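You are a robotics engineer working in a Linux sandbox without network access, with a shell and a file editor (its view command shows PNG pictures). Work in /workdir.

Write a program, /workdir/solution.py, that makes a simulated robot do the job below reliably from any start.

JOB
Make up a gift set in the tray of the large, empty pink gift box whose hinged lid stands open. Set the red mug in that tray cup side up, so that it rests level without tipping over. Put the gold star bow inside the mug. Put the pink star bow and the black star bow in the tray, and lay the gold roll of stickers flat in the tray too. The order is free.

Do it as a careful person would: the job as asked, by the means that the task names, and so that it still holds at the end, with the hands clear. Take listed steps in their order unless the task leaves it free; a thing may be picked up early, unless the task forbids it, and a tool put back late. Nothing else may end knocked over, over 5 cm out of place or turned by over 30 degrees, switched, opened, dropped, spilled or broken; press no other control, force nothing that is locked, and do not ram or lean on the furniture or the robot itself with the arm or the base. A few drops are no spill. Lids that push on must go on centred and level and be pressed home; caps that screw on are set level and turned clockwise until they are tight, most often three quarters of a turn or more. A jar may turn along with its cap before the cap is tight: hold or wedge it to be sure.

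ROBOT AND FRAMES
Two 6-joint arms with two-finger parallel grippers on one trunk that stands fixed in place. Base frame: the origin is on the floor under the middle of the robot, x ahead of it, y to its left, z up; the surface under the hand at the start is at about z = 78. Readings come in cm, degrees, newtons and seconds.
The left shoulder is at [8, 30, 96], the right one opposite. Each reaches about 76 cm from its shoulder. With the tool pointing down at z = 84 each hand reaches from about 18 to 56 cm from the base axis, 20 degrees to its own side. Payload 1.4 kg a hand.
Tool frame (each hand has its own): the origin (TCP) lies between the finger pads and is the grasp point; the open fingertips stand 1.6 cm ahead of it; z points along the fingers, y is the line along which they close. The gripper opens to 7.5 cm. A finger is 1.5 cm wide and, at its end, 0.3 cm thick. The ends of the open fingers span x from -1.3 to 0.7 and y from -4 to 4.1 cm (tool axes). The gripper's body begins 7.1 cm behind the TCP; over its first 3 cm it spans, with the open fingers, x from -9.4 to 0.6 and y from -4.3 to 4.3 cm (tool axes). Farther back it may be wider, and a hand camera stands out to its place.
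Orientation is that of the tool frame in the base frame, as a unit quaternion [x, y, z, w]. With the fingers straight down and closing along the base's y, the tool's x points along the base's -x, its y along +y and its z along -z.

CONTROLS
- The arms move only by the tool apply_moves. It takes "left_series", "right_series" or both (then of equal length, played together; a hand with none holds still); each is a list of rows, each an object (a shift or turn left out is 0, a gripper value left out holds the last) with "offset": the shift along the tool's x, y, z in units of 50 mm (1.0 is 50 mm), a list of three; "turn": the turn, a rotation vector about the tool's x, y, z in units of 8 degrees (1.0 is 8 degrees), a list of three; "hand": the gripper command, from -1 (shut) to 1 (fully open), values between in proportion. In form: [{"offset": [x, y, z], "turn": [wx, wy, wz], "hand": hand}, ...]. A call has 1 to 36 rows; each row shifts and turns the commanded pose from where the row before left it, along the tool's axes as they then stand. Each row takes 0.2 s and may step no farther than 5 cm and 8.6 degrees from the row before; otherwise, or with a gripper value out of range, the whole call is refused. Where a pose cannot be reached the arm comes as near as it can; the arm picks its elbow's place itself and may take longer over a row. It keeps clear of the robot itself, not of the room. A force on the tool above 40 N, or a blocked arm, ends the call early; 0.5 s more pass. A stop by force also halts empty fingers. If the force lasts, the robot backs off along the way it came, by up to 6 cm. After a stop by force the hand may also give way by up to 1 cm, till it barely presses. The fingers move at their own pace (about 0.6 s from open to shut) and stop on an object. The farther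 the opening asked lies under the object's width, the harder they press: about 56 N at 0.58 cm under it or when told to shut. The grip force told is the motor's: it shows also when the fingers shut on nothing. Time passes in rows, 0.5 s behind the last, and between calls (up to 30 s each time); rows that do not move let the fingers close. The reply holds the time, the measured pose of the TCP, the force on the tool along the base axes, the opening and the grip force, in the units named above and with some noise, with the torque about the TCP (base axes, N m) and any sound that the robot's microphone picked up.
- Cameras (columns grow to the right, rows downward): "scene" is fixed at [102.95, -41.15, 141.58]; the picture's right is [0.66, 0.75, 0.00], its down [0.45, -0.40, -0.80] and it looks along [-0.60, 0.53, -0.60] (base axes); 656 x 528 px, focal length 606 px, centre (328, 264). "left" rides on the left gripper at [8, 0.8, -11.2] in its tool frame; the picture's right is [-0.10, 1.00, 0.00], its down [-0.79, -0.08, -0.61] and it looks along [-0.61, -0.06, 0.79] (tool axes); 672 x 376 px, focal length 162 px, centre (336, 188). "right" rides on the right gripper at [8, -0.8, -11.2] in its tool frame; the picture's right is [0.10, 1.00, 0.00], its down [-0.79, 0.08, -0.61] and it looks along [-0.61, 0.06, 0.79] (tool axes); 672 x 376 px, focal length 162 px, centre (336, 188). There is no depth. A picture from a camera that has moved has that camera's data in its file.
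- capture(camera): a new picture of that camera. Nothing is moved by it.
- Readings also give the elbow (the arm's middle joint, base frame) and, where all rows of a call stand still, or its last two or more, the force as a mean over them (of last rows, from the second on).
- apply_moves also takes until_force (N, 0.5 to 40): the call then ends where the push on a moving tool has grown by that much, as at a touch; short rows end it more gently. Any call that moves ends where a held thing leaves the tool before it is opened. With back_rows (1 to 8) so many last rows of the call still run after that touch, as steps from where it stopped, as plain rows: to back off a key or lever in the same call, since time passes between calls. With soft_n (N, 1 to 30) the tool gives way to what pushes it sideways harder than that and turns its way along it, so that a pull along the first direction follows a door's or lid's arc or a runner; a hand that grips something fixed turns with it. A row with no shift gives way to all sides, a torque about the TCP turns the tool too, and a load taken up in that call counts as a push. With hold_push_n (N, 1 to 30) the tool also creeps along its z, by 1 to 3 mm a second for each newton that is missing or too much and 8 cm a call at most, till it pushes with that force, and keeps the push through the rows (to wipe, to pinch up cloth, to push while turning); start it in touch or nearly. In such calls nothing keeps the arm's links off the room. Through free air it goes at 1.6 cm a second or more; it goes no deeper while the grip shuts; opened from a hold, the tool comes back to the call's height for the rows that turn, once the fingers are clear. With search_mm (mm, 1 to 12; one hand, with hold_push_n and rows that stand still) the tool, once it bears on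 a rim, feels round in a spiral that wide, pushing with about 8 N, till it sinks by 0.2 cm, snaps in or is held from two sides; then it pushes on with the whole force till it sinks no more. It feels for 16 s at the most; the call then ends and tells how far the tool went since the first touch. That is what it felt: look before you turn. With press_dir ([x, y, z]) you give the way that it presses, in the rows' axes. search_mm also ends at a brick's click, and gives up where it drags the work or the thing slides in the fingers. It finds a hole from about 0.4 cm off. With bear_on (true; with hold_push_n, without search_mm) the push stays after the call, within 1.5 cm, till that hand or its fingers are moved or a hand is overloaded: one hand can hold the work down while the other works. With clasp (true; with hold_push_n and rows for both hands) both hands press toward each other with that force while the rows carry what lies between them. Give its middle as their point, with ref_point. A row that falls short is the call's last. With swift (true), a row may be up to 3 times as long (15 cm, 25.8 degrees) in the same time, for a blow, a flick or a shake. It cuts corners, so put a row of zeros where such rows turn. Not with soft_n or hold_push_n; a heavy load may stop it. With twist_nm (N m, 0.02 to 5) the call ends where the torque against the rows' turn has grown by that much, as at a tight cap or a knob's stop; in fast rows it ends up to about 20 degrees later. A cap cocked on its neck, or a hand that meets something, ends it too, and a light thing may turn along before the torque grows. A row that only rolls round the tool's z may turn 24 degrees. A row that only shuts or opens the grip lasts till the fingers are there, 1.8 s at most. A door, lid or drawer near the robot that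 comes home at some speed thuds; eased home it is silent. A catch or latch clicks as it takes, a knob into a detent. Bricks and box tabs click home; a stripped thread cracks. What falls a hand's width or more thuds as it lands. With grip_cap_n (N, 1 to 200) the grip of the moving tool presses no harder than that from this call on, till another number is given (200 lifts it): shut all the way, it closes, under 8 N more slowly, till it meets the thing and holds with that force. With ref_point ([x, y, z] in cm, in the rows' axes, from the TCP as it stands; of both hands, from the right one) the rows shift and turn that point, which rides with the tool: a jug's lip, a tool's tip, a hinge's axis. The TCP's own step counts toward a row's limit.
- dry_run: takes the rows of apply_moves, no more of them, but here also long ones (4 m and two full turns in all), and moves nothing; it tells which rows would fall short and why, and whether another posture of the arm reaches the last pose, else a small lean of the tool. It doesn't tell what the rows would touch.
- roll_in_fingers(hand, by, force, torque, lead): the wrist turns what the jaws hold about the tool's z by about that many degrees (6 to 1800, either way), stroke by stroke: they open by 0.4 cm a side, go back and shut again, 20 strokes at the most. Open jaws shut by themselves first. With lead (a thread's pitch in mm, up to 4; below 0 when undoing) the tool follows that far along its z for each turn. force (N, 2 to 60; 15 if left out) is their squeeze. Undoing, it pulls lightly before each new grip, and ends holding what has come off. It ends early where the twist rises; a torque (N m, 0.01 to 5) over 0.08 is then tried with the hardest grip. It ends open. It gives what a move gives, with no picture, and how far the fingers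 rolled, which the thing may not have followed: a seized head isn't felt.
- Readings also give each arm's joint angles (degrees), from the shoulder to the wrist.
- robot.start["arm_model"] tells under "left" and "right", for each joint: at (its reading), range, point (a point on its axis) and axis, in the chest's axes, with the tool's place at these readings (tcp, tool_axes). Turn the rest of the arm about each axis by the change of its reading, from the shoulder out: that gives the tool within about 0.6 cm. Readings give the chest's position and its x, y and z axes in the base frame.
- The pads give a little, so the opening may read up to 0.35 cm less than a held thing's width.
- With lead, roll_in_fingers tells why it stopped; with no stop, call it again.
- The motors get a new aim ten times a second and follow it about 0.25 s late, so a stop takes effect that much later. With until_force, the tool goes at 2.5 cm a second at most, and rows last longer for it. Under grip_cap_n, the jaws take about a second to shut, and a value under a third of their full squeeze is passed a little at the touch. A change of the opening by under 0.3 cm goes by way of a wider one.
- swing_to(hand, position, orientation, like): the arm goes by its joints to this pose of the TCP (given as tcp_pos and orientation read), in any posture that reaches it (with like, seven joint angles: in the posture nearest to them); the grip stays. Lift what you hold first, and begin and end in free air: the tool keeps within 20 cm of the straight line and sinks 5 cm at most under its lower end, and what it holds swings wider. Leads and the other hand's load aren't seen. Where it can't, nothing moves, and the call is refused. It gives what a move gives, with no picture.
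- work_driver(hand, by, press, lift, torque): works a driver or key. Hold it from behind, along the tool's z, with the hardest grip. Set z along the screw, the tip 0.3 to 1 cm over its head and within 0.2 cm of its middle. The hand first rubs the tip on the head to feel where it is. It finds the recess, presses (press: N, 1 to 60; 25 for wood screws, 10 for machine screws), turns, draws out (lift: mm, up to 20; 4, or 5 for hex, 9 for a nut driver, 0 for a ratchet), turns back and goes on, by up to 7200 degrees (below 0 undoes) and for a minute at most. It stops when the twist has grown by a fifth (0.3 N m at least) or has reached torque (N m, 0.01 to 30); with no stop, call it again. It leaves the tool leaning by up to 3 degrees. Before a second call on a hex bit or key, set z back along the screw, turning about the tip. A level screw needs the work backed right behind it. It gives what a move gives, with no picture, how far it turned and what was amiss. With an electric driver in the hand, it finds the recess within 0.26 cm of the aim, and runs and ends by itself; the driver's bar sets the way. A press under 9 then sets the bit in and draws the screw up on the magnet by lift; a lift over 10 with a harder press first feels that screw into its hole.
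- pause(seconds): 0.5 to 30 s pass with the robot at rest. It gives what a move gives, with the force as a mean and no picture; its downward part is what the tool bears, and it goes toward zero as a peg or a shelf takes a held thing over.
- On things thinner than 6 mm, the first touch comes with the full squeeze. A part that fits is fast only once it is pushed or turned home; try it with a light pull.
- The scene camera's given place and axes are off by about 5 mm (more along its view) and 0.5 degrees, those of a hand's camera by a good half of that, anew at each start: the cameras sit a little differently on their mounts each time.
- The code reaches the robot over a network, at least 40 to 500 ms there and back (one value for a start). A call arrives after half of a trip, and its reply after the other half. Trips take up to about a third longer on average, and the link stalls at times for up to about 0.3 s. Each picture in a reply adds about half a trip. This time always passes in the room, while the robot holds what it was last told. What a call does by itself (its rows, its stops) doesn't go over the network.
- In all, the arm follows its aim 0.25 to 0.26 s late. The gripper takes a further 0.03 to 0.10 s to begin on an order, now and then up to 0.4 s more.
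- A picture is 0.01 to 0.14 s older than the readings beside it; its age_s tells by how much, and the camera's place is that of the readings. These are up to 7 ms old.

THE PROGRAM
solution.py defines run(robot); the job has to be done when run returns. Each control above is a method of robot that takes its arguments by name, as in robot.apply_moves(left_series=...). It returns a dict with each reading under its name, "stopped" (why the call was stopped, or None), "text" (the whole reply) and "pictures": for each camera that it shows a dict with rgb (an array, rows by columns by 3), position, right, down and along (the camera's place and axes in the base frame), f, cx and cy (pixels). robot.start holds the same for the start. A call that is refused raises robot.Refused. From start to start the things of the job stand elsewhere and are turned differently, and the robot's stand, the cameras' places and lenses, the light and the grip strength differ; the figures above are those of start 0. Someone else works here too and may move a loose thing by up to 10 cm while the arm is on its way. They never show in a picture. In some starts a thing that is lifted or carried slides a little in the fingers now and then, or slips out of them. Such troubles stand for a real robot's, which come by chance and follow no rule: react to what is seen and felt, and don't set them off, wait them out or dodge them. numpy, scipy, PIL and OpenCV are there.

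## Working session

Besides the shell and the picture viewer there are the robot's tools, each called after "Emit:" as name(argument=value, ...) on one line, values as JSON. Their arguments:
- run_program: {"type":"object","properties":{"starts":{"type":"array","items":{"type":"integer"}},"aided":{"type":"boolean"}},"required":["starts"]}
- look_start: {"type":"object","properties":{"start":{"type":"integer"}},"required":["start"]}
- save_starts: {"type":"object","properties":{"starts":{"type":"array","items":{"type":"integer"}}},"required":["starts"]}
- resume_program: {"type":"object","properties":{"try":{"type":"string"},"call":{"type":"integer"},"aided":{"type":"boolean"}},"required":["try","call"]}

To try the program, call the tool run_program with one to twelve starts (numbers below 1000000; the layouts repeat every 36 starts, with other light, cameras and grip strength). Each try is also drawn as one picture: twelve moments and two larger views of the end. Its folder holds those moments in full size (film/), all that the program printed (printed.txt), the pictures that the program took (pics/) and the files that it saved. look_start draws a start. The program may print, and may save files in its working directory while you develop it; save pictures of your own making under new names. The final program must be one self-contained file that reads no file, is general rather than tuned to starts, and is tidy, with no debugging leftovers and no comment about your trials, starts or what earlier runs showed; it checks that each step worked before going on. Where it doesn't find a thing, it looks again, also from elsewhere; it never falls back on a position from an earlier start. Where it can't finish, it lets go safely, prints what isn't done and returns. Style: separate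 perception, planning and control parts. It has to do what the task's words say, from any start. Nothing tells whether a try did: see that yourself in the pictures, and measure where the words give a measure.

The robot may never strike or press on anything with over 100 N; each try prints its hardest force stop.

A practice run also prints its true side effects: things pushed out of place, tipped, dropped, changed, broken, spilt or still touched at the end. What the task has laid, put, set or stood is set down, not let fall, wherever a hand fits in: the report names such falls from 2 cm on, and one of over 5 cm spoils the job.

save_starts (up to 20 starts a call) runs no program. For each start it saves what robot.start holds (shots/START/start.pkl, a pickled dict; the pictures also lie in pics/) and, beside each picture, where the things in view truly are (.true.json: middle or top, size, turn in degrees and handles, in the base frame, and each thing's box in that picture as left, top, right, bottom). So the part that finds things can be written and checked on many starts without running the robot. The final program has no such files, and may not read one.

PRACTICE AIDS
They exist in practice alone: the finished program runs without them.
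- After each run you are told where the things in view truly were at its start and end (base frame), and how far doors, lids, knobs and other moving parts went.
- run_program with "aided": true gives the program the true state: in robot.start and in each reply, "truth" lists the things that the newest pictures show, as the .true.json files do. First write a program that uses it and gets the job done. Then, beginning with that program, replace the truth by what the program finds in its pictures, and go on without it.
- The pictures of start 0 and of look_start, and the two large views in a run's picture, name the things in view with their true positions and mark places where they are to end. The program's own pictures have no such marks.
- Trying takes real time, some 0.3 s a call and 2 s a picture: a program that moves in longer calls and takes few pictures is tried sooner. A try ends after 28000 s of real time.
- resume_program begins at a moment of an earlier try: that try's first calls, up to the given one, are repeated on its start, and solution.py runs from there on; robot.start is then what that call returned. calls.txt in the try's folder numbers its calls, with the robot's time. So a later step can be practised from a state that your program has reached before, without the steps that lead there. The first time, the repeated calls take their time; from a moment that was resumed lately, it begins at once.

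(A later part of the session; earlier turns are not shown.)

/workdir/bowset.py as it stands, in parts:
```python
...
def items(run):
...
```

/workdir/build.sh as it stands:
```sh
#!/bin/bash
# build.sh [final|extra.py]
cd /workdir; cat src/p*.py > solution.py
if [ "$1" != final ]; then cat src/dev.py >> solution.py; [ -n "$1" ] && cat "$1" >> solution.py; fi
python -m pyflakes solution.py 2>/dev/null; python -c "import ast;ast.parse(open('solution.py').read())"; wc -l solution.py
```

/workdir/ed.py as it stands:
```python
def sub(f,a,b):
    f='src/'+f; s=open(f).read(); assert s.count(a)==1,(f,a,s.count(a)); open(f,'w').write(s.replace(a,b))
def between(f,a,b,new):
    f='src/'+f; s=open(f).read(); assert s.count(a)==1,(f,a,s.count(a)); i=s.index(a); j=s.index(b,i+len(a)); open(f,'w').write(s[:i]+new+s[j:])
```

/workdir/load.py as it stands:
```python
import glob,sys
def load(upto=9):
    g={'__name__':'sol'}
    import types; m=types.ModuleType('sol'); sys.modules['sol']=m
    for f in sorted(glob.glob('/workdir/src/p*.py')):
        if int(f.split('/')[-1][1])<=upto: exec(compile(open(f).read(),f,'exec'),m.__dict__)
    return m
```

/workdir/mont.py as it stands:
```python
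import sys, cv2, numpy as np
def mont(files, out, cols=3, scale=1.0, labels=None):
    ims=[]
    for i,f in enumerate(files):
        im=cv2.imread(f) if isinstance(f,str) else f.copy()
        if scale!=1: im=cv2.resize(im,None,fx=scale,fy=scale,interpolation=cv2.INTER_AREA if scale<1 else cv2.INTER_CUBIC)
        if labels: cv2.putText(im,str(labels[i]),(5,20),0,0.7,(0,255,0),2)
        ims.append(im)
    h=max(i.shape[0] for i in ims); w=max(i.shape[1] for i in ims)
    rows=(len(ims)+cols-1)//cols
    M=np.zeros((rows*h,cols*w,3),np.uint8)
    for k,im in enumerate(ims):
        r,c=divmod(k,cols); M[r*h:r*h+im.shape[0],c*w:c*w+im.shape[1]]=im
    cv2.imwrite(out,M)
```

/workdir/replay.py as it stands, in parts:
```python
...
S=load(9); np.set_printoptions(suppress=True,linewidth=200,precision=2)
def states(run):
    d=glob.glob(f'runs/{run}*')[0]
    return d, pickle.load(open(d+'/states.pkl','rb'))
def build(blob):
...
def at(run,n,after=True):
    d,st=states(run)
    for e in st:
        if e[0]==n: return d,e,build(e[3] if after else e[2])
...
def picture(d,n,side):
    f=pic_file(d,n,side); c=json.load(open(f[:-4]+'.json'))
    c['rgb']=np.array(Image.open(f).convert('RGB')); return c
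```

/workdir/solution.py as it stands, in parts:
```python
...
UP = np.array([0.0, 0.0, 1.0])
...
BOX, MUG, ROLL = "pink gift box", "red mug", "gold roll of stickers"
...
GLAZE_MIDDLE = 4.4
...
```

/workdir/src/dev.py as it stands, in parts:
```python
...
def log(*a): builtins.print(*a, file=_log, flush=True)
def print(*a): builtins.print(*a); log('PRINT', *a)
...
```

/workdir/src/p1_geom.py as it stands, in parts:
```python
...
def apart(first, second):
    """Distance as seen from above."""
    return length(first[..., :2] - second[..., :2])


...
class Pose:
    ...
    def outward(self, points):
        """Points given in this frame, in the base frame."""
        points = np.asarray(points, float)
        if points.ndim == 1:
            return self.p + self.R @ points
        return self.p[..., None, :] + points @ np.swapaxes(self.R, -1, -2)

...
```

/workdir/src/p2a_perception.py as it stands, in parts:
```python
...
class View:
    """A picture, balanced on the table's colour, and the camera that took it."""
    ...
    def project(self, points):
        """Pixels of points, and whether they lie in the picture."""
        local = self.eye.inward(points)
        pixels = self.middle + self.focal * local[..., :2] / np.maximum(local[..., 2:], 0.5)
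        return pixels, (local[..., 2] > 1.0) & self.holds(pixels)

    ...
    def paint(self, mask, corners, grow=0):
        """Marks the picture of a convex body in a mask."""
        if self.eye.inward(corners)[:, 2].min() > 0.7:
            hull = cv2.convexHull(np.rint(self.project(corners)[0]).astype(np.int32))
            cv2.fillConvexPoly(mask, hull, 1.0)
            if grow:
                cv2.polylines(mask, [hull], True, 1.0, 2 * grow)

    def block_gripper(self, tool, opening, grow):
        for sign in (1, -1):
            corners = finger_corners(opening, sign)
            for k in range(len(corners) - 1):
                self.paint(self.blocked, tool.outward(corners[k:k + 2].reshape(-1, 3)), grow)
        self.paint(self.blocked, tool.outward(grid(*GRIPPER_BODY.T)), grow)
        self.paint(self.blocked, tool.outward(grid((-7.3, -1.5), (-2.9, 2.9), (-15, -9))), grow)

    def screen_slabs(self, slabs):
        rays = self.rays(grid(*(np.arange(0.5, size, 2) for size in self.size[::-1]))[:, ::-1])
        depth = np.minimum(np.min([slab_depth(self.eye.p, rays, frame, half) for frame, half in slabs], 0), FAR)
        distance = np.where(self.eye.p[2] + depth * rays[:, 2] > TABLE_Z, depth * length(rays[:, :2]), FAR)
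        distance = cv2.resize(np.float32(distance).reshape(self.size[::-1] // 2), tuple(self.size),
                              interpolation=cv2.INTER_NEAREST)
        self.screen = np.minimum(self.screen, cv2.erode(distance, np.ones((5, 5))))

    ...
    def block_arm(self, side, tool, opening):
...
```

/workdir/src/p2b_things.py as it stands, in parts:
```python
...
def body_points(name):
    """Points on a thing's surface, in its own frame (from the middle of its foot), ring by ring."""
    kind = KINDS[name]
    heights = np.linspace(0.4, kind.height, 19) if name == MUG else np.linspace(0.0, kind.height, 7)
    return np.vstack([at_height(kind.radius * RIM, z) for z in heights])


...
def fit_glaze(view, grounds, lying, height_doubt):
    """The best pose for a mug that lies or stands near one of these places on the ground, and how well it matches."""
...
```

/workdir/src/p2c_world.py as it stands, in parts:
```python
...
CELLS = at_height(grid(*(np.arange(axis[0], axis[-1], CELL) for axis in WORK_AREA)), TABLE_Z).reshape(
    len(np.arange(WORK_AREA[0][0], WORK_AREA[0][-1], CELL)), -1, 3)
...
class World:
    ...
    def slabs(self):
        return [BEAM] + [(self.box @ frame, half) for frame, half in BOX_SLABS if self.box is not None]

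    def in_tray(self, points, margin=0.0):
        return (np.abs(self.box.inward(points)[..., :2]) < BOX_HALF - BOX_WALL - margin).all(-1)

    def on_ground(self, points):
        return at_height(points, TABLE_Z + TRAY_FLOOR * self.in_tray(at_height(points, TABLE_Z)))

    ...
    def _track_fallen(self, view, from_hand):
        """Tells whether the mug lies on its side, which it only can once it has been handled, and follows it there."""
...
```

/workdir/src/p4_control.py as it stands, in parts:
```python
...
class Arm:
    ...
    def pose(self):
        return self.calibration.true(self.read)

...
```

```bash
cd /workdir && cat > bl.sh <<'EOF'
# bow summary: bl.sh 048_start745 [n]
awk '/INJECT/{f=1} f' runs/$1/log.txt | awk '/^(PICK|PRINT|GOLD|SEARCH|Trace)/{print; next} /^LOOK/{l=$0; sub(/twist.*\|/,"|",l); gsub(/(red mu|gold r)\[[^]]*\]/,"",l); sub(/LOOK/,"",l); sub(/ h[0-9]+/,"",l); pend=l; next} /truth/{t=$0; gsub(/(mug|seal)\[[^]]*\](tilt[0-9]+ yaw[-0-9.]+)?/,"",t); gsub(/<tool[^>]*>/,"",t); gsub(/ yaw[-0-9.]+/,"",t); gsub(/star|truth/,"",t); print pend,"||",t}' | sed -E 's/ +/ /g; s/\[ /[/g; s/\. /  /g; s/\.\]/]/g; s/ +/ /g; s/ ?(True|False|None) ?//' | cut -c1-170 | head -${2:-60}
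EOF
chmod +x bl.sh; ./bl.sh 048_start713 62; echo ======; ./bl.sh 048_start745 200 | grep -A1 -B2 -E "^(PICK|PRINT)" | grep -v "^--" | head -90
```

```text
PRINT INJECT gold star bow [38.12 44.98 91.11] -0.35339796463439654
PRINT Setback: injected drop
 [27] scene| pink s[33.5 15.2] black [23.9 29.3] || [35.4 45 78.9]tilt180 [33.2 15 78.9] [23.7 29.3 78.9] 
SEARCH ['gold star bow'] set()
 [30] scene| pink s[33.5 15.2] black [23.9 29.3] || [35.4 45 78.9]tilt180 [33.2 15 78.9] [23.7 29.3 78.9] 
 [35] scene| pink s[33.5 15.2] black [23.9 29.3] || [35.4 45 78.9]tilt180 [33.2 15 78.9] [23.7 29.3 78.9] 
GOLD4.7
 [41] left| pink s[33.5 14.7] black [23.9 29.3] || [35.4 45 78.9]tilt180 [33.2 15 78.9] [23.7 29.3 78.9] 
 [44] left| pink s[33.3 15.1] black [23.9 29.3] gold s[35 45.7] || [35.4 45 78.9]tilt180 [33.2 15 78.9] [23.7 29.3 78.9] 
PICK gold star bow left [28 35 -0] rim 0 -> red mug [67.05 17.5 88 ] cost 1.0
 [48] left| pink s[33.3 15.1] black [23.9 29.3] gold s[34.8 44.9] || [35.4 45 78.9]tilt180 [33.2 15 78.9] [23.7 29.3 78.9] 
 [50] left| pink s[33.3 15.1] black [23.9 29.3] gold s[35.2 44.9] || [35.4 45 78.9]tilt180 [33.2 15 78.9] [23.7 29.3 78.9] 
 [61] left| pink s[33.3 15.1] black [23.9 29.3] || [67.1 17.5 92.6]tilt170 [33.2 15 78.9] [23.7 29.3 78.9] 
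 [64] left| pink s[33.3 15.1] black [23.9 29.3] || [68.2 17.1 90.3]tilt166 [33.2 15 78.9] [23.7 29.3 78.9] 
 [77] left| pink s[33.3 15.1] black [23.9 29.3] || [67.2 17.4 79.6] [33.2 15 78.9] [23.7 29.3 78.9] 
 [78] scene| pink s[33.3 15.1] black [23.9 29.3] || [67.2 17.4 79.6] [33.2 15 78.9] 
GOLD2.4
 [81] left| pink s[33.3 15.1] black [23.9 29.3] || [67.2 17.4 79.6] [33.2 15 78.9] 
PICK gold roll of stickers right [78 35 0] rim 0 -> tray [61.63 -8.83 78.3 ] cost 2.4
 [88] right| pink s[33.3 15.1] black [23.9 29.3] || [67.2 17.4 79.6] [33.2 15 78.9] [23.7 29.3 78.9] 
 [90] right| pink s[33.3 15.1] black [23.9 29.3] || [67.2 17.4 79.6] [33.2 15 78.9] [23.7 29.3 78.9] 
 [104] right| pink s[33.3 15.1] black [23.9 29.3] || [67.2 17.4 79.6] [33.2 15 78.9] 
 [115] right| pink s[33.3 15.1] black [23.9 29.3] || [67.2 17.4 79.6] [33.2 15 78.9] 
 [116] scene| pink s[33.3 15.1] black [23.9 29.3] || [67.2 17.4 79.6] [33.2 15 78.9] [23.7 29.3 78.9] 
PICK pink star bow right [59 30 0] rim 0 -> tray [62.1 -18.13 78.3 ] cost 0.4
 [120] right| pink s[33.2 15.3] black [23.5 29 ] || [67.2 17.4 79.6] [33.2 15 78.9] [23.7 29.3 78.9] 
 [122] right| pink s[33.3 15.1] black [23.6 28.8] || [67.2 17.4 79.6] [33.2 15 78.9] [23.7 29.3 78.9] 
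PRINT INJECT pink star bow [29.76 16.03 91.58] -0.22398547777088426
PRINT Setback: injected drop
 [140] scene| black [23.6 28.8] pink s[29.5 29 ] || [67.2 17.4 79.6] [29.5 28.8 78.9]tilt180 [23.6 29.4 78.9] 
PICK pink star bow left [-2 10 0] rim 0 -> table [27 18 78] cost 4.4
 [146] left| black [23.5 29.5] pink s[29.7 29.1] || [67.2 17.4 79.6] [29.5 28.8 78.9]tilt180 [23.6 29.4 78.9] 
 [148] left| black [23.6 29.4] pink s[30.1 29.1] || [67.2 17.4 79.6] [29.5 28.8 78.9]tilt180 [23.6 29.4 78.9] 
 [159] left| black [24.2 29.5] || [67.2 17.4 79.6] [26.2 18.1 90.7]tilt179 [23.6 29.4 78.9] 
 [167] left| black [24.1 29.6] pink s[26.6 18.5] || [67.2 17.4 79.6] [26 18.1 78.9]tilt180 [23.6 29.4 78.9] 
 [168] scene| black [24.1 29.6] pink s[26.6 18.5] || [67.2 17.4 79.6] [26 18.1 78.9]tilt180 [23.6 29.4 78.9] 
PICK pink star bow right [67 35 -0] rim 0 -> tray [72.43 -18.48 78.3 ] cost 2.8
 [174] right| black [24 28.9] || [67.2 17.4 79.6] [26 18.1 78.9]tilt180 [23.6 29.4 78.9] 
PRINT Setback: the pink star bow is not where it was
 [175] scene| black [24 28.9] || [67.2 17.4 79.6] [26 18.1 78.9]tilt180 [23.6 29.4 78.9] 
SEARCH ['pink star bow'] set()
 [178] scene| black [24 28.9] || [67.2 17.4 79.6] [26 18.1 78.9]tilt180 [23.6 29.4 78.9] 
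 [183] scene| black [24 28.9] || [67.2 17.4 79.6] [26 18.1 78.9]tilt180 [23.6 29.4 78.9] 
 [188] left| black [23.8 29.3] pink s[26.3 18.2] || [67.2 17.4 79.6] [26 18.1 78.9]tilt180 [23.6 29.4 78.9] 
PICK pink star bow right [107 45 0] rim 0 -> tray [72.43 -18.48 78.3 ] cost 3.2
 [194] right| black [23.9 29 ] pink s[26.3 18.2] || [67.2 17.4 79.6] [26 18.1 78.9]tilt180 [23.6 29.4 78.9] 
 [196] right| black [23.7 27.4] pink s[26.3 18.2] || [67.2 17.4 79.6] [26 18.1 78.9]tilt180 [23.6 29.4 78.9] 
 [207] right| black [23.7 27.4] || [67.2 17.4 79.6] [68.9 -19.8 91.4]tilt176 [23.6 29.4 78.9] 
 [217] right| black [23.7 27.4] pink s[72.7 -18.9] || [67.2 17.4 79.6] [72.7 -18.8 79.2]tilt180 [23.6 29.4 78.9] 
 [218] scene| black [23.7 27.4] pink s[72.7 -18.9] || [67.2 17.4 79.6] [72.7 -18.8 79.2]tilt180 [23.6 29.4 78.9] 
PICK black star bow right [113 45 -0] rim 0 -> tray [62.1 -18.13 78.3 ] cost 1.9
 [222] right| black [23.6 27.5] pink s[72.7 -18.9] || [67.2 17.4 79.6] [72.7 -18.8 79.2]tilt180 [23.6 29.4 78.9] 
 [224] right| black [23 27.9] pink s[72.7 -18.9] || [67.2 17.4 79.6] [72.7 -18.8 79.2]tilt180 [23.6 29.4 78.9] 
 [228] right| black [22.6 28.7] pink s[72.7 -18.9] || [67.2 17.4 79.6] [72.7 -18.8 79.2]tilt180 [23.6 29.4 78.9] 
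 [230] right| black [22.4 28.9] pink s[72.7 -18.9] || [67.2 17.4 79.6] [72.7 -18.8 79.2]tilt180 [23.6 29.4 78.9] 
PRINT INJECT black star bow [21.38 31.79 91.32] -0.3216281249674216
PRINT Setback: injected drop
 [247] scene| pink s[72.7 -18.9] black [25.8 24 ] || [67.2 17.4 79.6] [72.7 -18.8 79.2]tilt180 [25.7 24 78.9] 
PICK black star bow right [90 35 0] rim 0 -> tray [62.1 -18.13 78.3 ] cost 0.8
 [251] right| pink s[72.7 -18.9] black [25.4 22.5] || [67.2 17.4 79.6] [72.7 -18.8 79.2]tilt180 [25.7 24 78.9] 
 [253] right| pink s[72.7 -18.9] black [25.5 22.3] || [67.2 17.4 79.6] [72.7 -18.8 79.2]tilt180 [25.7 24 78.9] 
 [265] right| pink s[72.7 -18.9] || [67.2 17.4 79.6] [72.7 -18.8 79.2]tilt180 [61.3 -17.9 90.4]tilt1 
======
PRINT INJECT gold star bow [30.91 36.56 91.8 ] -0.20108493476849595
PRINT Setback: injected drop
 [24] scene| black [23.5 27.2] pink s[32.6 12.3] || [47.8 68 80.4]tilt90 [32.4 12 78.9] [23.4 28.2 79 ] 
 [73] right| black [23.5 27.2] pink s[32.3 12.2] || [47.8 68 80.4]tilt90 [32.4 12 78.9] [23.4 28.2 79 ] 
 [76] right| black [23.5 27.2] pink s[32.3 12.2] || [47.8 68 80.4]tilt90 [32.4 12 78.9] [23.4 28.2 79 ] 
PICK gold roll of stickers right [11 25 0] rim 0 -> tray [62.06 -13.65 78.3 ] cost 0.1
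 [80] right| black [23.5 27.2] pink s[32.3 12.2] || [47.8 68 80.4]tilt90 [32.4 12 78.9] [23.4 28.2 79 ] 
 [104] right| black [23.5 27.2] pink s[32.3 12.2] || [47.8 68 80.4]tilt90 [32.4 12 78.9] [23.4 28.2 79 ] 
 [105] scene| black [23.5 27.2] pink s[32.3 12.2] || [47.8 68 80.4]tilt90 [23.4 28.2 79 ] 
PICK pink star bow right [58 25 0] rim 0 -> tray [63.99 -23 78.3 ] cost 0.1
 [109] right| black [23.1 28.1] pink s[32.3 12.2] || [47.8 68 80.4]tilt90 [32.4 12 78.9] [23.4 28.2 79 ] 
 [112] right| black [22.9 28.5] pink s[32.1 12.1] || [47.8 68 80.4]tilt90 [32.4 12 78.9] [23.4 28.2 79 ] 
PRINT INJECT pink star bow [28.43 9.01 91.35] -0.17982636454604503
PRINT Setback: injected drop
 [130] scene| black [22.9 28.5] || [47.8 68 80.4]tilt90 [24.8 18.7 80.4]tilt90 [23.4 28.2 79 ] 
 [179] right| black [22.9 28.5] pink s[22.9 17.9] || [47.8 68 80.4]tilt90 [24.8 18.7 80.4]tilt90 [23.4 28.2 79 ] 
 [182] right| black [22.9 28.5] pink s[22.9 17.9] || [47.8 68 80.4]tilt90 [24.8 18.7 80.4]tilt90 [23.4 28.2 79 ] 
PICK pink star bow right [31 10 0] rim 0 -> tray [63.99 -23 78.3 ] cost 1.0
 [186] right| black [22.7 28.4] pink s[22.9 17.9] || [47.8 68 80.4]tilt90 [24.8 18.7 80.4]tilt90 [23.4 28.2 79 ] 
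 [189] right| black [22.7 28.4] || [47.8 68 80.4]tilt90 [24.8 18.7 80.4]tilt90 [23.4 28.2 79 ] 
PRINT Setback: the pink star bow is not where it was
 [191] scene| black [22.9 25.6] || [47.8 68 80.4]tilt90 [24.8 18.7 80.4]tilt90 [23.4 28.2 79 ] 
PICK black star bow right [133 45 0] rim 0 -> tray [62.51 -22.94 78.3 ] cost 2.9
 [196] right| black [23.3 28 ] || [47.8 68 80.4]tilt90 [24.8 18.7 80.4]tilt90 [23.4 28.2 79 ] 
 [199] right| black [22.9 28.3] || [47.8 68 80.4]tilt90 [24.8 18.7 80.4]tilt90 [23.4 28.2 79 ] 
PRINT INJECT black star bow [20.52 26.36 89.4 ] -0.3674316589950533
PRINT Setback: injected drop
 [224] scene| || [47.8 68 80.4]tilt90 [23 20.1 80.4]tilt90 [35.6 24.8 2.4]tilt90 
 [274] right| black [22.8 21.2] || [47.8 68 80.4]tilt90 [23 20.1 80.4]tilt90 
 [277] right| black [22.8 21.2] || [47.8 68 80.4]tilt90 [23 20.1 80.4]tilt90 
PICK black star bow right [32 10 0] rim 0 -> tray [61.04 -22.89 78.3 ] cost 1.4
 [281] right| black [22.8 21.2] || [47.8 68 80.4]tilt90 [23 20.1 80.4]tilt90 
 [284] right| black [22.8 21.2] || [47.8 68 80.4]tilt90 [23 20.1 80.4]tilt90 
PRINT Setback: the black star bow needs another grasp
 [286] scene| black [22.8 21.2] || [47.8 68 80.4]tilt90 [23 20.1 80.4]tilt90 
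PICK black star bow right [132 45 0] rim 0 -> tray [62.51 -22.94 78.3 ] cost 2.4
 [291] right| || [47.8 68 80.4]tilt90 [23 20.1 80.4]tilt90 
PRINT Setback: the black star bow is not where it was
 [292] scene| || [47.8 68 80.4]tilt90 [23 20.1 80.4]tilt90 
PICK red mug left [-13 50 0] rim -1 -> tray [61.68 -2.86 78.3 ] cost 1.6
 [298] left| || [47.8 68 80.4]tilt90 [23 20.1 80.4]tilt90 
 [434] right| black [22.1 20.9] || [47.8 68 80.4]tilt90 [23 20.1 80.4]tilt90 
 [437] right| black [22.1 20.9] || [47.8 68 80.4]tilt90 [23 20.1 80.4]tilt90 
PICK black star bow left [-10 -0 0] rim 0 -> table [27 6 78] cost 2.4
 [443] left| black [22.1 20.9] || [47.8 68 80.4]tilt90 [23 20.1 80.4]tilt90 
 [445] left| black [22.1 20.9] || [47.8 68 80.4]tilt90 [23 20.1 80.4]tilt90 
PRINT Setback: the fingers did not get the black star bow
 [454] scene| || [47.8 68 80.4]tilt90 [23.2 21.3 80.4]tilt90 
 [506] right| gold s[50.5 69.8] || [47.8 68 80.4]tilt90 [23.2 21.3 80.4]tilt90 
 [509] right| gold s[50.5 69.8] || [47.8 68 80.4]tilt90 [23.2 21.3 80.4]tilt90 
PICK gold star bow left [22 40 -0] rim 0 -> red mug [61.53 -2.18 88.02] cost 1.0
 [515] left| gold s[50.5 69.8] || [47.8 68 80.4]tilt90 [23.2 21.3 80.4]tilt90 
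 [517] left| gold s[50.5 68.7] || [47.8 68 80.4]tilt90 [23.2 21.3 80.4]tilt90 
 [522] left| gold s[57.1 72.5] || [47.8 68 80.4]tilt90 [23.2 21.3 80.4]tilt90 
PRINT Setback: the gold star bow is not where it was
 [524] scene| black [22.8 21.7] || [47.8 68 80.4]tilt90 [23.2 21.3 80.4]tilt90 
PICK black star bow right [32 10 0] rim 0 -> tray [61.04 -22.89 78.3 ] cost 2.7
 [530] right| black [22.8 21.7] || [47.8 68 80.4]tilt90 [23.2 21.3 80.4]tilt90 
PRINT Setback: the black star bow needs another grasp
 [531] scene| black [22.8 21.7] || [47.8 68 80.4]tilt90 [23.2 21.3 80.4]tilt90 
PICK black star bow right [132 45 -0] rim 0 -> tray [62.51 -22.94 78.3 ] cost 3.0
 [535] right| black [22.8 21.7] || [47.8 68 80.4]tilt90 [23.2 21.3 80.4]tilt90 
 [537] right| black [22.8 21.7] || [47.8 68 80.4]tilt90 [23.2 21.3 80.4]tilt90 
PRINT Setback: the fingers did not get the black star bow
 [548] scene| black [22.8 21.7] || [47.8 68 80.4]tilt90 [21.9 23 80.4]tilt91 
PICK black star bow left [-26 -0 0] rim 0 -> table [27 6 78] cost 2.7
 [554] left| black [22.8 21.7] || [47.8 68 80.4]tilt90 [21.9 23 80.4]tilt91 
 [556] left| black [22.8 21.7] || [47.8 68 80.4]tilt90 [21.9 23 80.4]tilt91 
PRINT Setback: the fingers did not get the black star bow
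 [565] scene| || [47.8 68 80.4]tilt90 [18.9 23.6 79.9]tilt69 
 [597] left| black [18.7 25.1] gold s[50.8 70.1] || [47.8 68 80.4]tilt90 [19 23.6 79.9]tilt73 
 [600] left| black [18.7 25.1] gold s[50.8 70.1] pink s[69.8 59.9] || [47.8 68 80.4]tilt90 [19 23.6 80 ]tilt73 
PICK gold star bow left [62 35 0] rim 0 -> red mug [61.53 -2.18 88.02] cost 1.6
 [604] left| black [18.7 25.1] gold s[50.8 70.1] pink s[69.8 59.9] || [47.8 68 80.4]tilt90 [19 23.6 80 ]tilt73 
PRINT Setback: the left arm was stopped: stopped in row 4 (left hand): the force on the tool passed its limit at 40 N (the readings are from after the stop); the commande
 [607] scene| black [18.7 25.1] gold s[50.8 70.1] pink s[69.8 59.9] || [47.8 68 80.4]tilt90 [19 23.6 80 ]tilt73 
PICK gold star bow left [-18 50 0] rim 0 -> red mug [61.53 -2.18 88.02] cost 4.3
 [613] left| black [18.7 25.1] pink s[69.8 59.9] gold s[49.2 67.2] || [47.8 68 80.4]tilt90 [19 23.6 79.9]tilt73 
 [615] left| black [18.7 25.1] pink s[69.8 59.9] gold s[51.1 66.1] || [47.8 68 80.4]tilt90 [19 23.6 79.9]tilt73 
 [618] left| black [18.7 25.1] pink s[69.8 59.9] gold s[50.9 66.4] || [47.8 68 80.4]tilt90 [19 23.6 79.9]tilt73 
PRINT Setback: the fingers met something over the gold star bow
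 [626] scene| black [18.7 25.1] pink s[69.8 59.9] gold s[48.8 70.2] || [47.8 68 80.4]tilt90 [19 23.6 80 ]tilt74 
PICK gold star bow left [103 45 -0] rim 0 -> red mug [61.53 -2.18 88.02] cost 2.0
 [630] left| black [18.7 25.1] pink s[69.8 59.9] gold s[48.8 70.2] || [47.8 68 80.4]tilt90 [19 23.6 79.9]tilt74 
 [632] left| black [18.7 25.1] pink s[69.8 59.9] gold s[48.8 70.2] || [47.8 68 80.4]tilt90 [19 23.6 79.9]tilt74 
PRINT Setback: the fingers met something over the gold star bow
 [640] scene| black [18.7 25.1] pink s[69.8 59.9] || [47.8 68 80.4]tilt90 [19 23.6 79.9]tilt74 
PICK black star bow left [-1 -15 -0] rim 0 -> table [27 6 78] cost 5.6
 [645] left| pink s[69.8 59.9] || [47.8 68 80.4]tilt90 [19 23.6 79.9]tilt74 
PRINT Setback: the black star bow is not where it was
```

```bash
cd /workdir && cat > t_fall4.py <<'EOF'
# false alarms of the fallen-mug check on logged views with an upright, handled mug
from replay import *
import os
from multiprocessing import Pool
def work(run):
    d,st=states(run); out=[]; handled=None
    for n,side,b,a,T in st:
        W,A,g=build(b); W2,A2,_=build(a)
        if W.held==S.MUG: handled=True
        if not handled or W.held==S.MUG or W.box is None or n==0: continue
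        m=[t for t in (T or []) if t['name']=='mug']
        if m and m[0].get('tilt',0)>20: continue
        if side!='scene' and not A2[side].calibration.known: continue
        v=S.View(picture(d,n,side))
        if side!='scene':
            v.eye=A2[side].pose@A2[side].calibration.mount; v.block_gripper(A2[side].pose,A2[side].opening,2)
            if g is not None and W.held: v.paint(v.blocked,(A2[side].pose@g).outward(S.body_points(W.held)),6)
        else:
            for s,arm in A.items(): v.block_arm(s,arm.pose,arm.opening)
        v.screen_slabs(W.slabs())
        known=W.things.get(S.MUG)
        if known is None: continue
        grounds=W.on_ground(S.CELLS[::2,::2].reshape(-1,3)); near=S.apart(grounds,known.p)<8
        if side!='scene': near&=S.apart(grounds,v.eye.p)<S.CLOSE_RANGE
        doubt=(side!='scene')*0.8
        ly,stn=(S.fit_glaze(v,grounds[near],w,doubt)[1] for w in (True,False))
        out.append((run,n,side,round(float(ly),2),round(float(stn),2)))
    return out
if __name__=='__main__':
    runs=[r.split('/')[1] for p in sys.argv[1:] for r in sorted(glob.glob(f'runs/{p}*')) if os.path.exists(r+'/states.pkl')]
    R=sum(Pool(3).map(work,runs,1),[])
    print(len(R),'views; alarms',sum(r[3]>max(.65,r[4]+.2) for r in R))
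    for r in sorted(R,key=lambda r:-(r[3]-max(.65,r[4]+.2)))[:12]: print(*r)
EOF
nproc; time python3 t_fall4.py 035 036 037 038 040 044 045; grep -n "def fit_glaze" -B22 -A22 src/p2b_things.py
```

```text
2
520 views; alarms 2
036_start402 234 scene 0.66 0.25
036_start402 237 scene 0.66 0.25
040_start502 201 scene 0.6 0.15
036_start409 189 scene 0.53 0.14
036_start409 192 scene 0.53 0.13
040_start472 184 right 0.53 0.13
040_start487 166 right 0.54 0.47
038_start433 248 scene 0.51 0.34
035_start327 229 scene 0.5 0.14
038_start432 167 scene 0.5 0.44
038_start432 170 scene 0.5 0.42
040_start472 237 right 0.5 -0.24
269-GLAZE = np.array([(share, KINDS[MUG].radius, *mark) for share in np.linspace(-0.6, 0.6, 5)
270-                  for mark in GLAZE_ALONG.items()]
271-                 + [(share, radius, height, red) for share in (-1, 1) for height in (1.8, 3.4, 5.0, 6.6)
272-                    for radius, red in GLAZE_ACROSS.items()])
273-GLAZE_MIDDLE = 4.4
274-
275-
276-def glaze_match(view, middles, axes):
277-    """How well the picture shows the red wall of a mug about each of `middles` with each of these axes."""
278-    share, radius, height, expected = GLAZE.T
279-    side = np.cross(axes, view.eye.p - middles)
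280-    angle = np.arccos(np.minimum(KINDS[MUG].radius / length(side), 1.0))[:, None] * share
281-    marks = at_height(radius[:, None] * heading(np.degrees(angle)), height - GLAZE_MIDDLE)
282-    frames = np.stack([np.cross(unit(side), axes), unit(side), axes], -1)
283-    pixels, seen = view.project(Pose(middles, frames).outward(marks))
284-    seen &= view.clear(pixels) & (view.sample(view.screen, pixels) > apart(middles, view.eye.p)[:, None])
285-    red = np.maximum(view.sample(view.redness, pixels), 0.0)
286-    full = np.maximum((red * expected * seen).sum(1) / (seen @ expected ** 2 + 0.01), 0.65)
287-    misses = np.where(seen, (red / full[:, None] - expected) ** 2, 0.08)
288-    return 1.0 - misses.mean(1) / expected.var()
289-
290-
291:def fit_glaze(view, grounds, lying, height_doubt):
292-    """The best pose for a mug that lies or stands near one of these places on the ground, and how well it matches."""
293-    seeds = grounds + UP * (KINDS[MUG].radius if lying else GLAZE_MIDDLE)
294-    pixels, seen = view.project(seeds)
295-    seeds = seeds[seen & (view.sample(view.member[MUG], pixels) > 0.5)]
296-    if not len(seeds):
297-        return None, 0.0
298-    random = np.random.default_rng(0)
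299-    ways = np.arange(0.0, 360.0, 20.0 if lying else 360.0)
300-    trials = np.vstack([np.c_[seeds, np.tile((0.0, way), (len(seeds), 1))] for way in ways])   # place, rise, bearing
301-    for scatter in (1.0, 0.5, 0.3, 0.15, 0.0):
302-        poses = Pose(trials[:, :3] + height_doubt * trials[:, 3:4] * UP, turn(2, trials[:, 4]) @ turn(1, 90.0 * lying))
303-        match = glaze_match(view, poses.p, poses.R[..., 2]) - 0.01 * trials[:, 3] ** 2
304-        best = trials[np.argsort(-match)[:6]]
305-        around = np.repeat(np.vstack([best, best + (0, 0, 0, 0, 180)]), 50, 0)
306-        trials = np.vstack([best, around + scatter * random.normal(size=around.shape) * (0.7, 0.7, 0.0, 1.0, 7.0)])
307-    pose = poses[match.argmax()]
308-    return pose.shifted(-GLAZE_MIDDLE * pose.R[:, 2]), match.max()
real	2m22.725s
user	4m26.579s
sys	0m4.864s
```

```bash
cd /workdir && cat > t_402.py <<'EOF'
from replay import *
import cv2
from mont import mont
fs=[]
for run,n in (('036_start402',234),('040_start502',201),('036_start409',189),('038_start433',248)):
    d,e,(W,A,g)=at(run,n); pic=picture(d,n,'scene'); v=S.View(pic)
    x,y=v.project(W.things[S.MUG].p+4*S.UP)[0].astype(int); im=np.pad(pic['rgb'],((60,60),(60,60),(0,0)))[y:y+120,x:x+120]
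    Image.fromarray(cv2.resize(im,None,fx=2.5,fy=2.5,interpolation=cv2.INTER_CUBIC)).save(f'v/o{n}.png'); fs.append(f'v/o{n}.png'); print(run,W.things[S.MUG].p,W.in_tray(W.things[S.MUG].p))
mont(fs,'v/a.png',4,1.0)
EOF
python3 t_402.py; cat t_fall.py | head -30
```

```text
036_start402 [ 59.95 -25.05  78.31] True
040_start502 [ 66.8  -28.58  78.3 ] True
036_start409 [67.25  1.47 78.3 ] True
038_start433 [ 69.06 -25.8   78.3 ] True
from bowset import *
import time
def test(v,W,near,side):
    ground=W.on_ground(S.CELLS[::2,::2].reshape(-1,3)); ground=ground[S.apart(ground,near)<9]
    return [S.fit_glaze(v,ground,lying,0.0 if side=='scene' else 0.5) for lying in (True,False)]
if __name__=='__main__':
  for run in sys.argv[1:]:
    d,st=states(run)
    for n,side,b,a,T in st:
        m=[t for t in T or [] if t['name']=='mug']
        if not m or not m[0].get('tilt',0)>60 or n>345: continue
        m=m[0]; W,A,g=build(a); v=make_view(d,n,side,W,A,g)
        c=np.array(m['centre'])-1.72*S.heading(m['yaw'])
        t=time.time(); (p,s),(q,u)=test(v,W,c,side)
        print(n,side,'true',c[:2].round(1),m['yaw'],'| lying %.2f'%s, p and (p.outward(4.75*S.UP).round(1),round(float(S.bearing(p.R[:,2])))),'stand %.2f'%u,'%.2fs'%(time.time()-t))
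```

View /workdir/v/a.png

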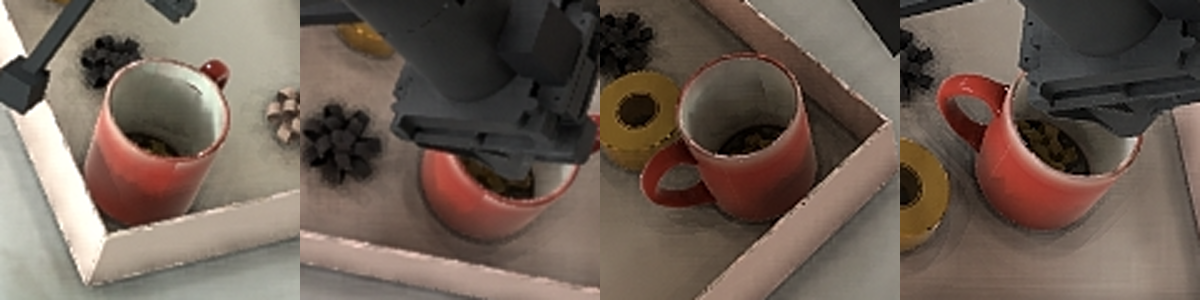

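```bash
cd /workdir && cat > e10.py <<'EOF'
from ed import sub, between
between('p2c_world.py','    def _track_fallen(','        if from_hand:\n            near &=','''    def _track_fallen(self, view, from_hand):
        """Tells whether the mug lies on its side, which it only can once it has been handled, and follows it there.

        A mug that has been seen standing is not taken for fallen from afar.
        """
        if self.mug_left_at is None or not (from_hand or MUG not in self.things or MUG in self.unseen):
            return False
        known, grounds = self.fallen or self.things.get(MUG), self.on_ground(CELLS[::2, ::2].reshape(-1, 3))
        centre, radius = (known.outward(GLAZE_MIDDLE * UP), 8.0) if known else (self.mug_left_at, 25.0)
        near = apart(grounds, centre) < radius
''')
EOF
python3 e10.py && ./build.sh final && awk 'length>120' solution.py; python3 unused.py; python3 -m pyflakes solution.py 2>&1 | head; sed -n '/def _track_fallen/,/def _check_mug/p' solution.py
```

```text
2391 solution.py
python3.13: No module named pyflakes
    def _track_fallen(self, view, from_hand):
        """Tells whether the mug lies on its side, which it only can once it has been handled, and follows it there.

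        A mug that has been seen standing is not taken for fallen from afar.
        """
        if self.mug_left_at is None or not (from_hand or MUG not in self.things or MUG in self.unseen):
            return False
        known, grounds = self.fallen or self.things.get(MUG), self.on_ground(CELLS[::2, ::2].reshape(-1, 3))
        centre, radius = (known.outward(GLAZE_MIDDLE * UP), 8.0) if known else (self.mug_left_at, 25.0)
        near = apart(grounds, centre) < radius
        if from_hand:
            near &= apart(grounds, view.eye.p) < CLOSE_RANGE
        doubt = from_hand * max(view.height_doubt, 0.4)
        (pose, lying), (_, standing) = (fit_glaze(view, grounds[near], way, doubt) for way in (True, False))
        if standing > max(0.65, lying + 0.1):
            self.fallen = None
        elif lying > max(0.65, standing + 0.2):
            if self.fallen is None or apart(pose.p, self.fallen.p) > SLACK:
                self.fallen, self.handle[:], self.bow_seen_in_mug = pose, 0.0, False
                self.things.pop(MUG, None)
            elif from_hand and lying > 0.75:
                self.fallen = pose
        return self.fallen is not None

    def _check_mug(self, view, pose):
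```

```bash
cd /workdir && cp solution.py final_v3.py && rm -rf src_bak13 && cp -r src src_bak13 && grep -nE "truth|open\(|pickle|log\(" solution.py | grep -v "arm.open\|def open"
```

```text
333:        self.redness, self.yellowness = np.log(red / green), np.log(green / blue)
334:        self.ruffled = ramp(corner_strength(np.log(green)), 0.02, 0.05)
366:        cast = np.log(colours[:, 0] / colours[:, 1])
663:    darkness = np.clip(-np.log(view.light), 0.0, 1.3)
```

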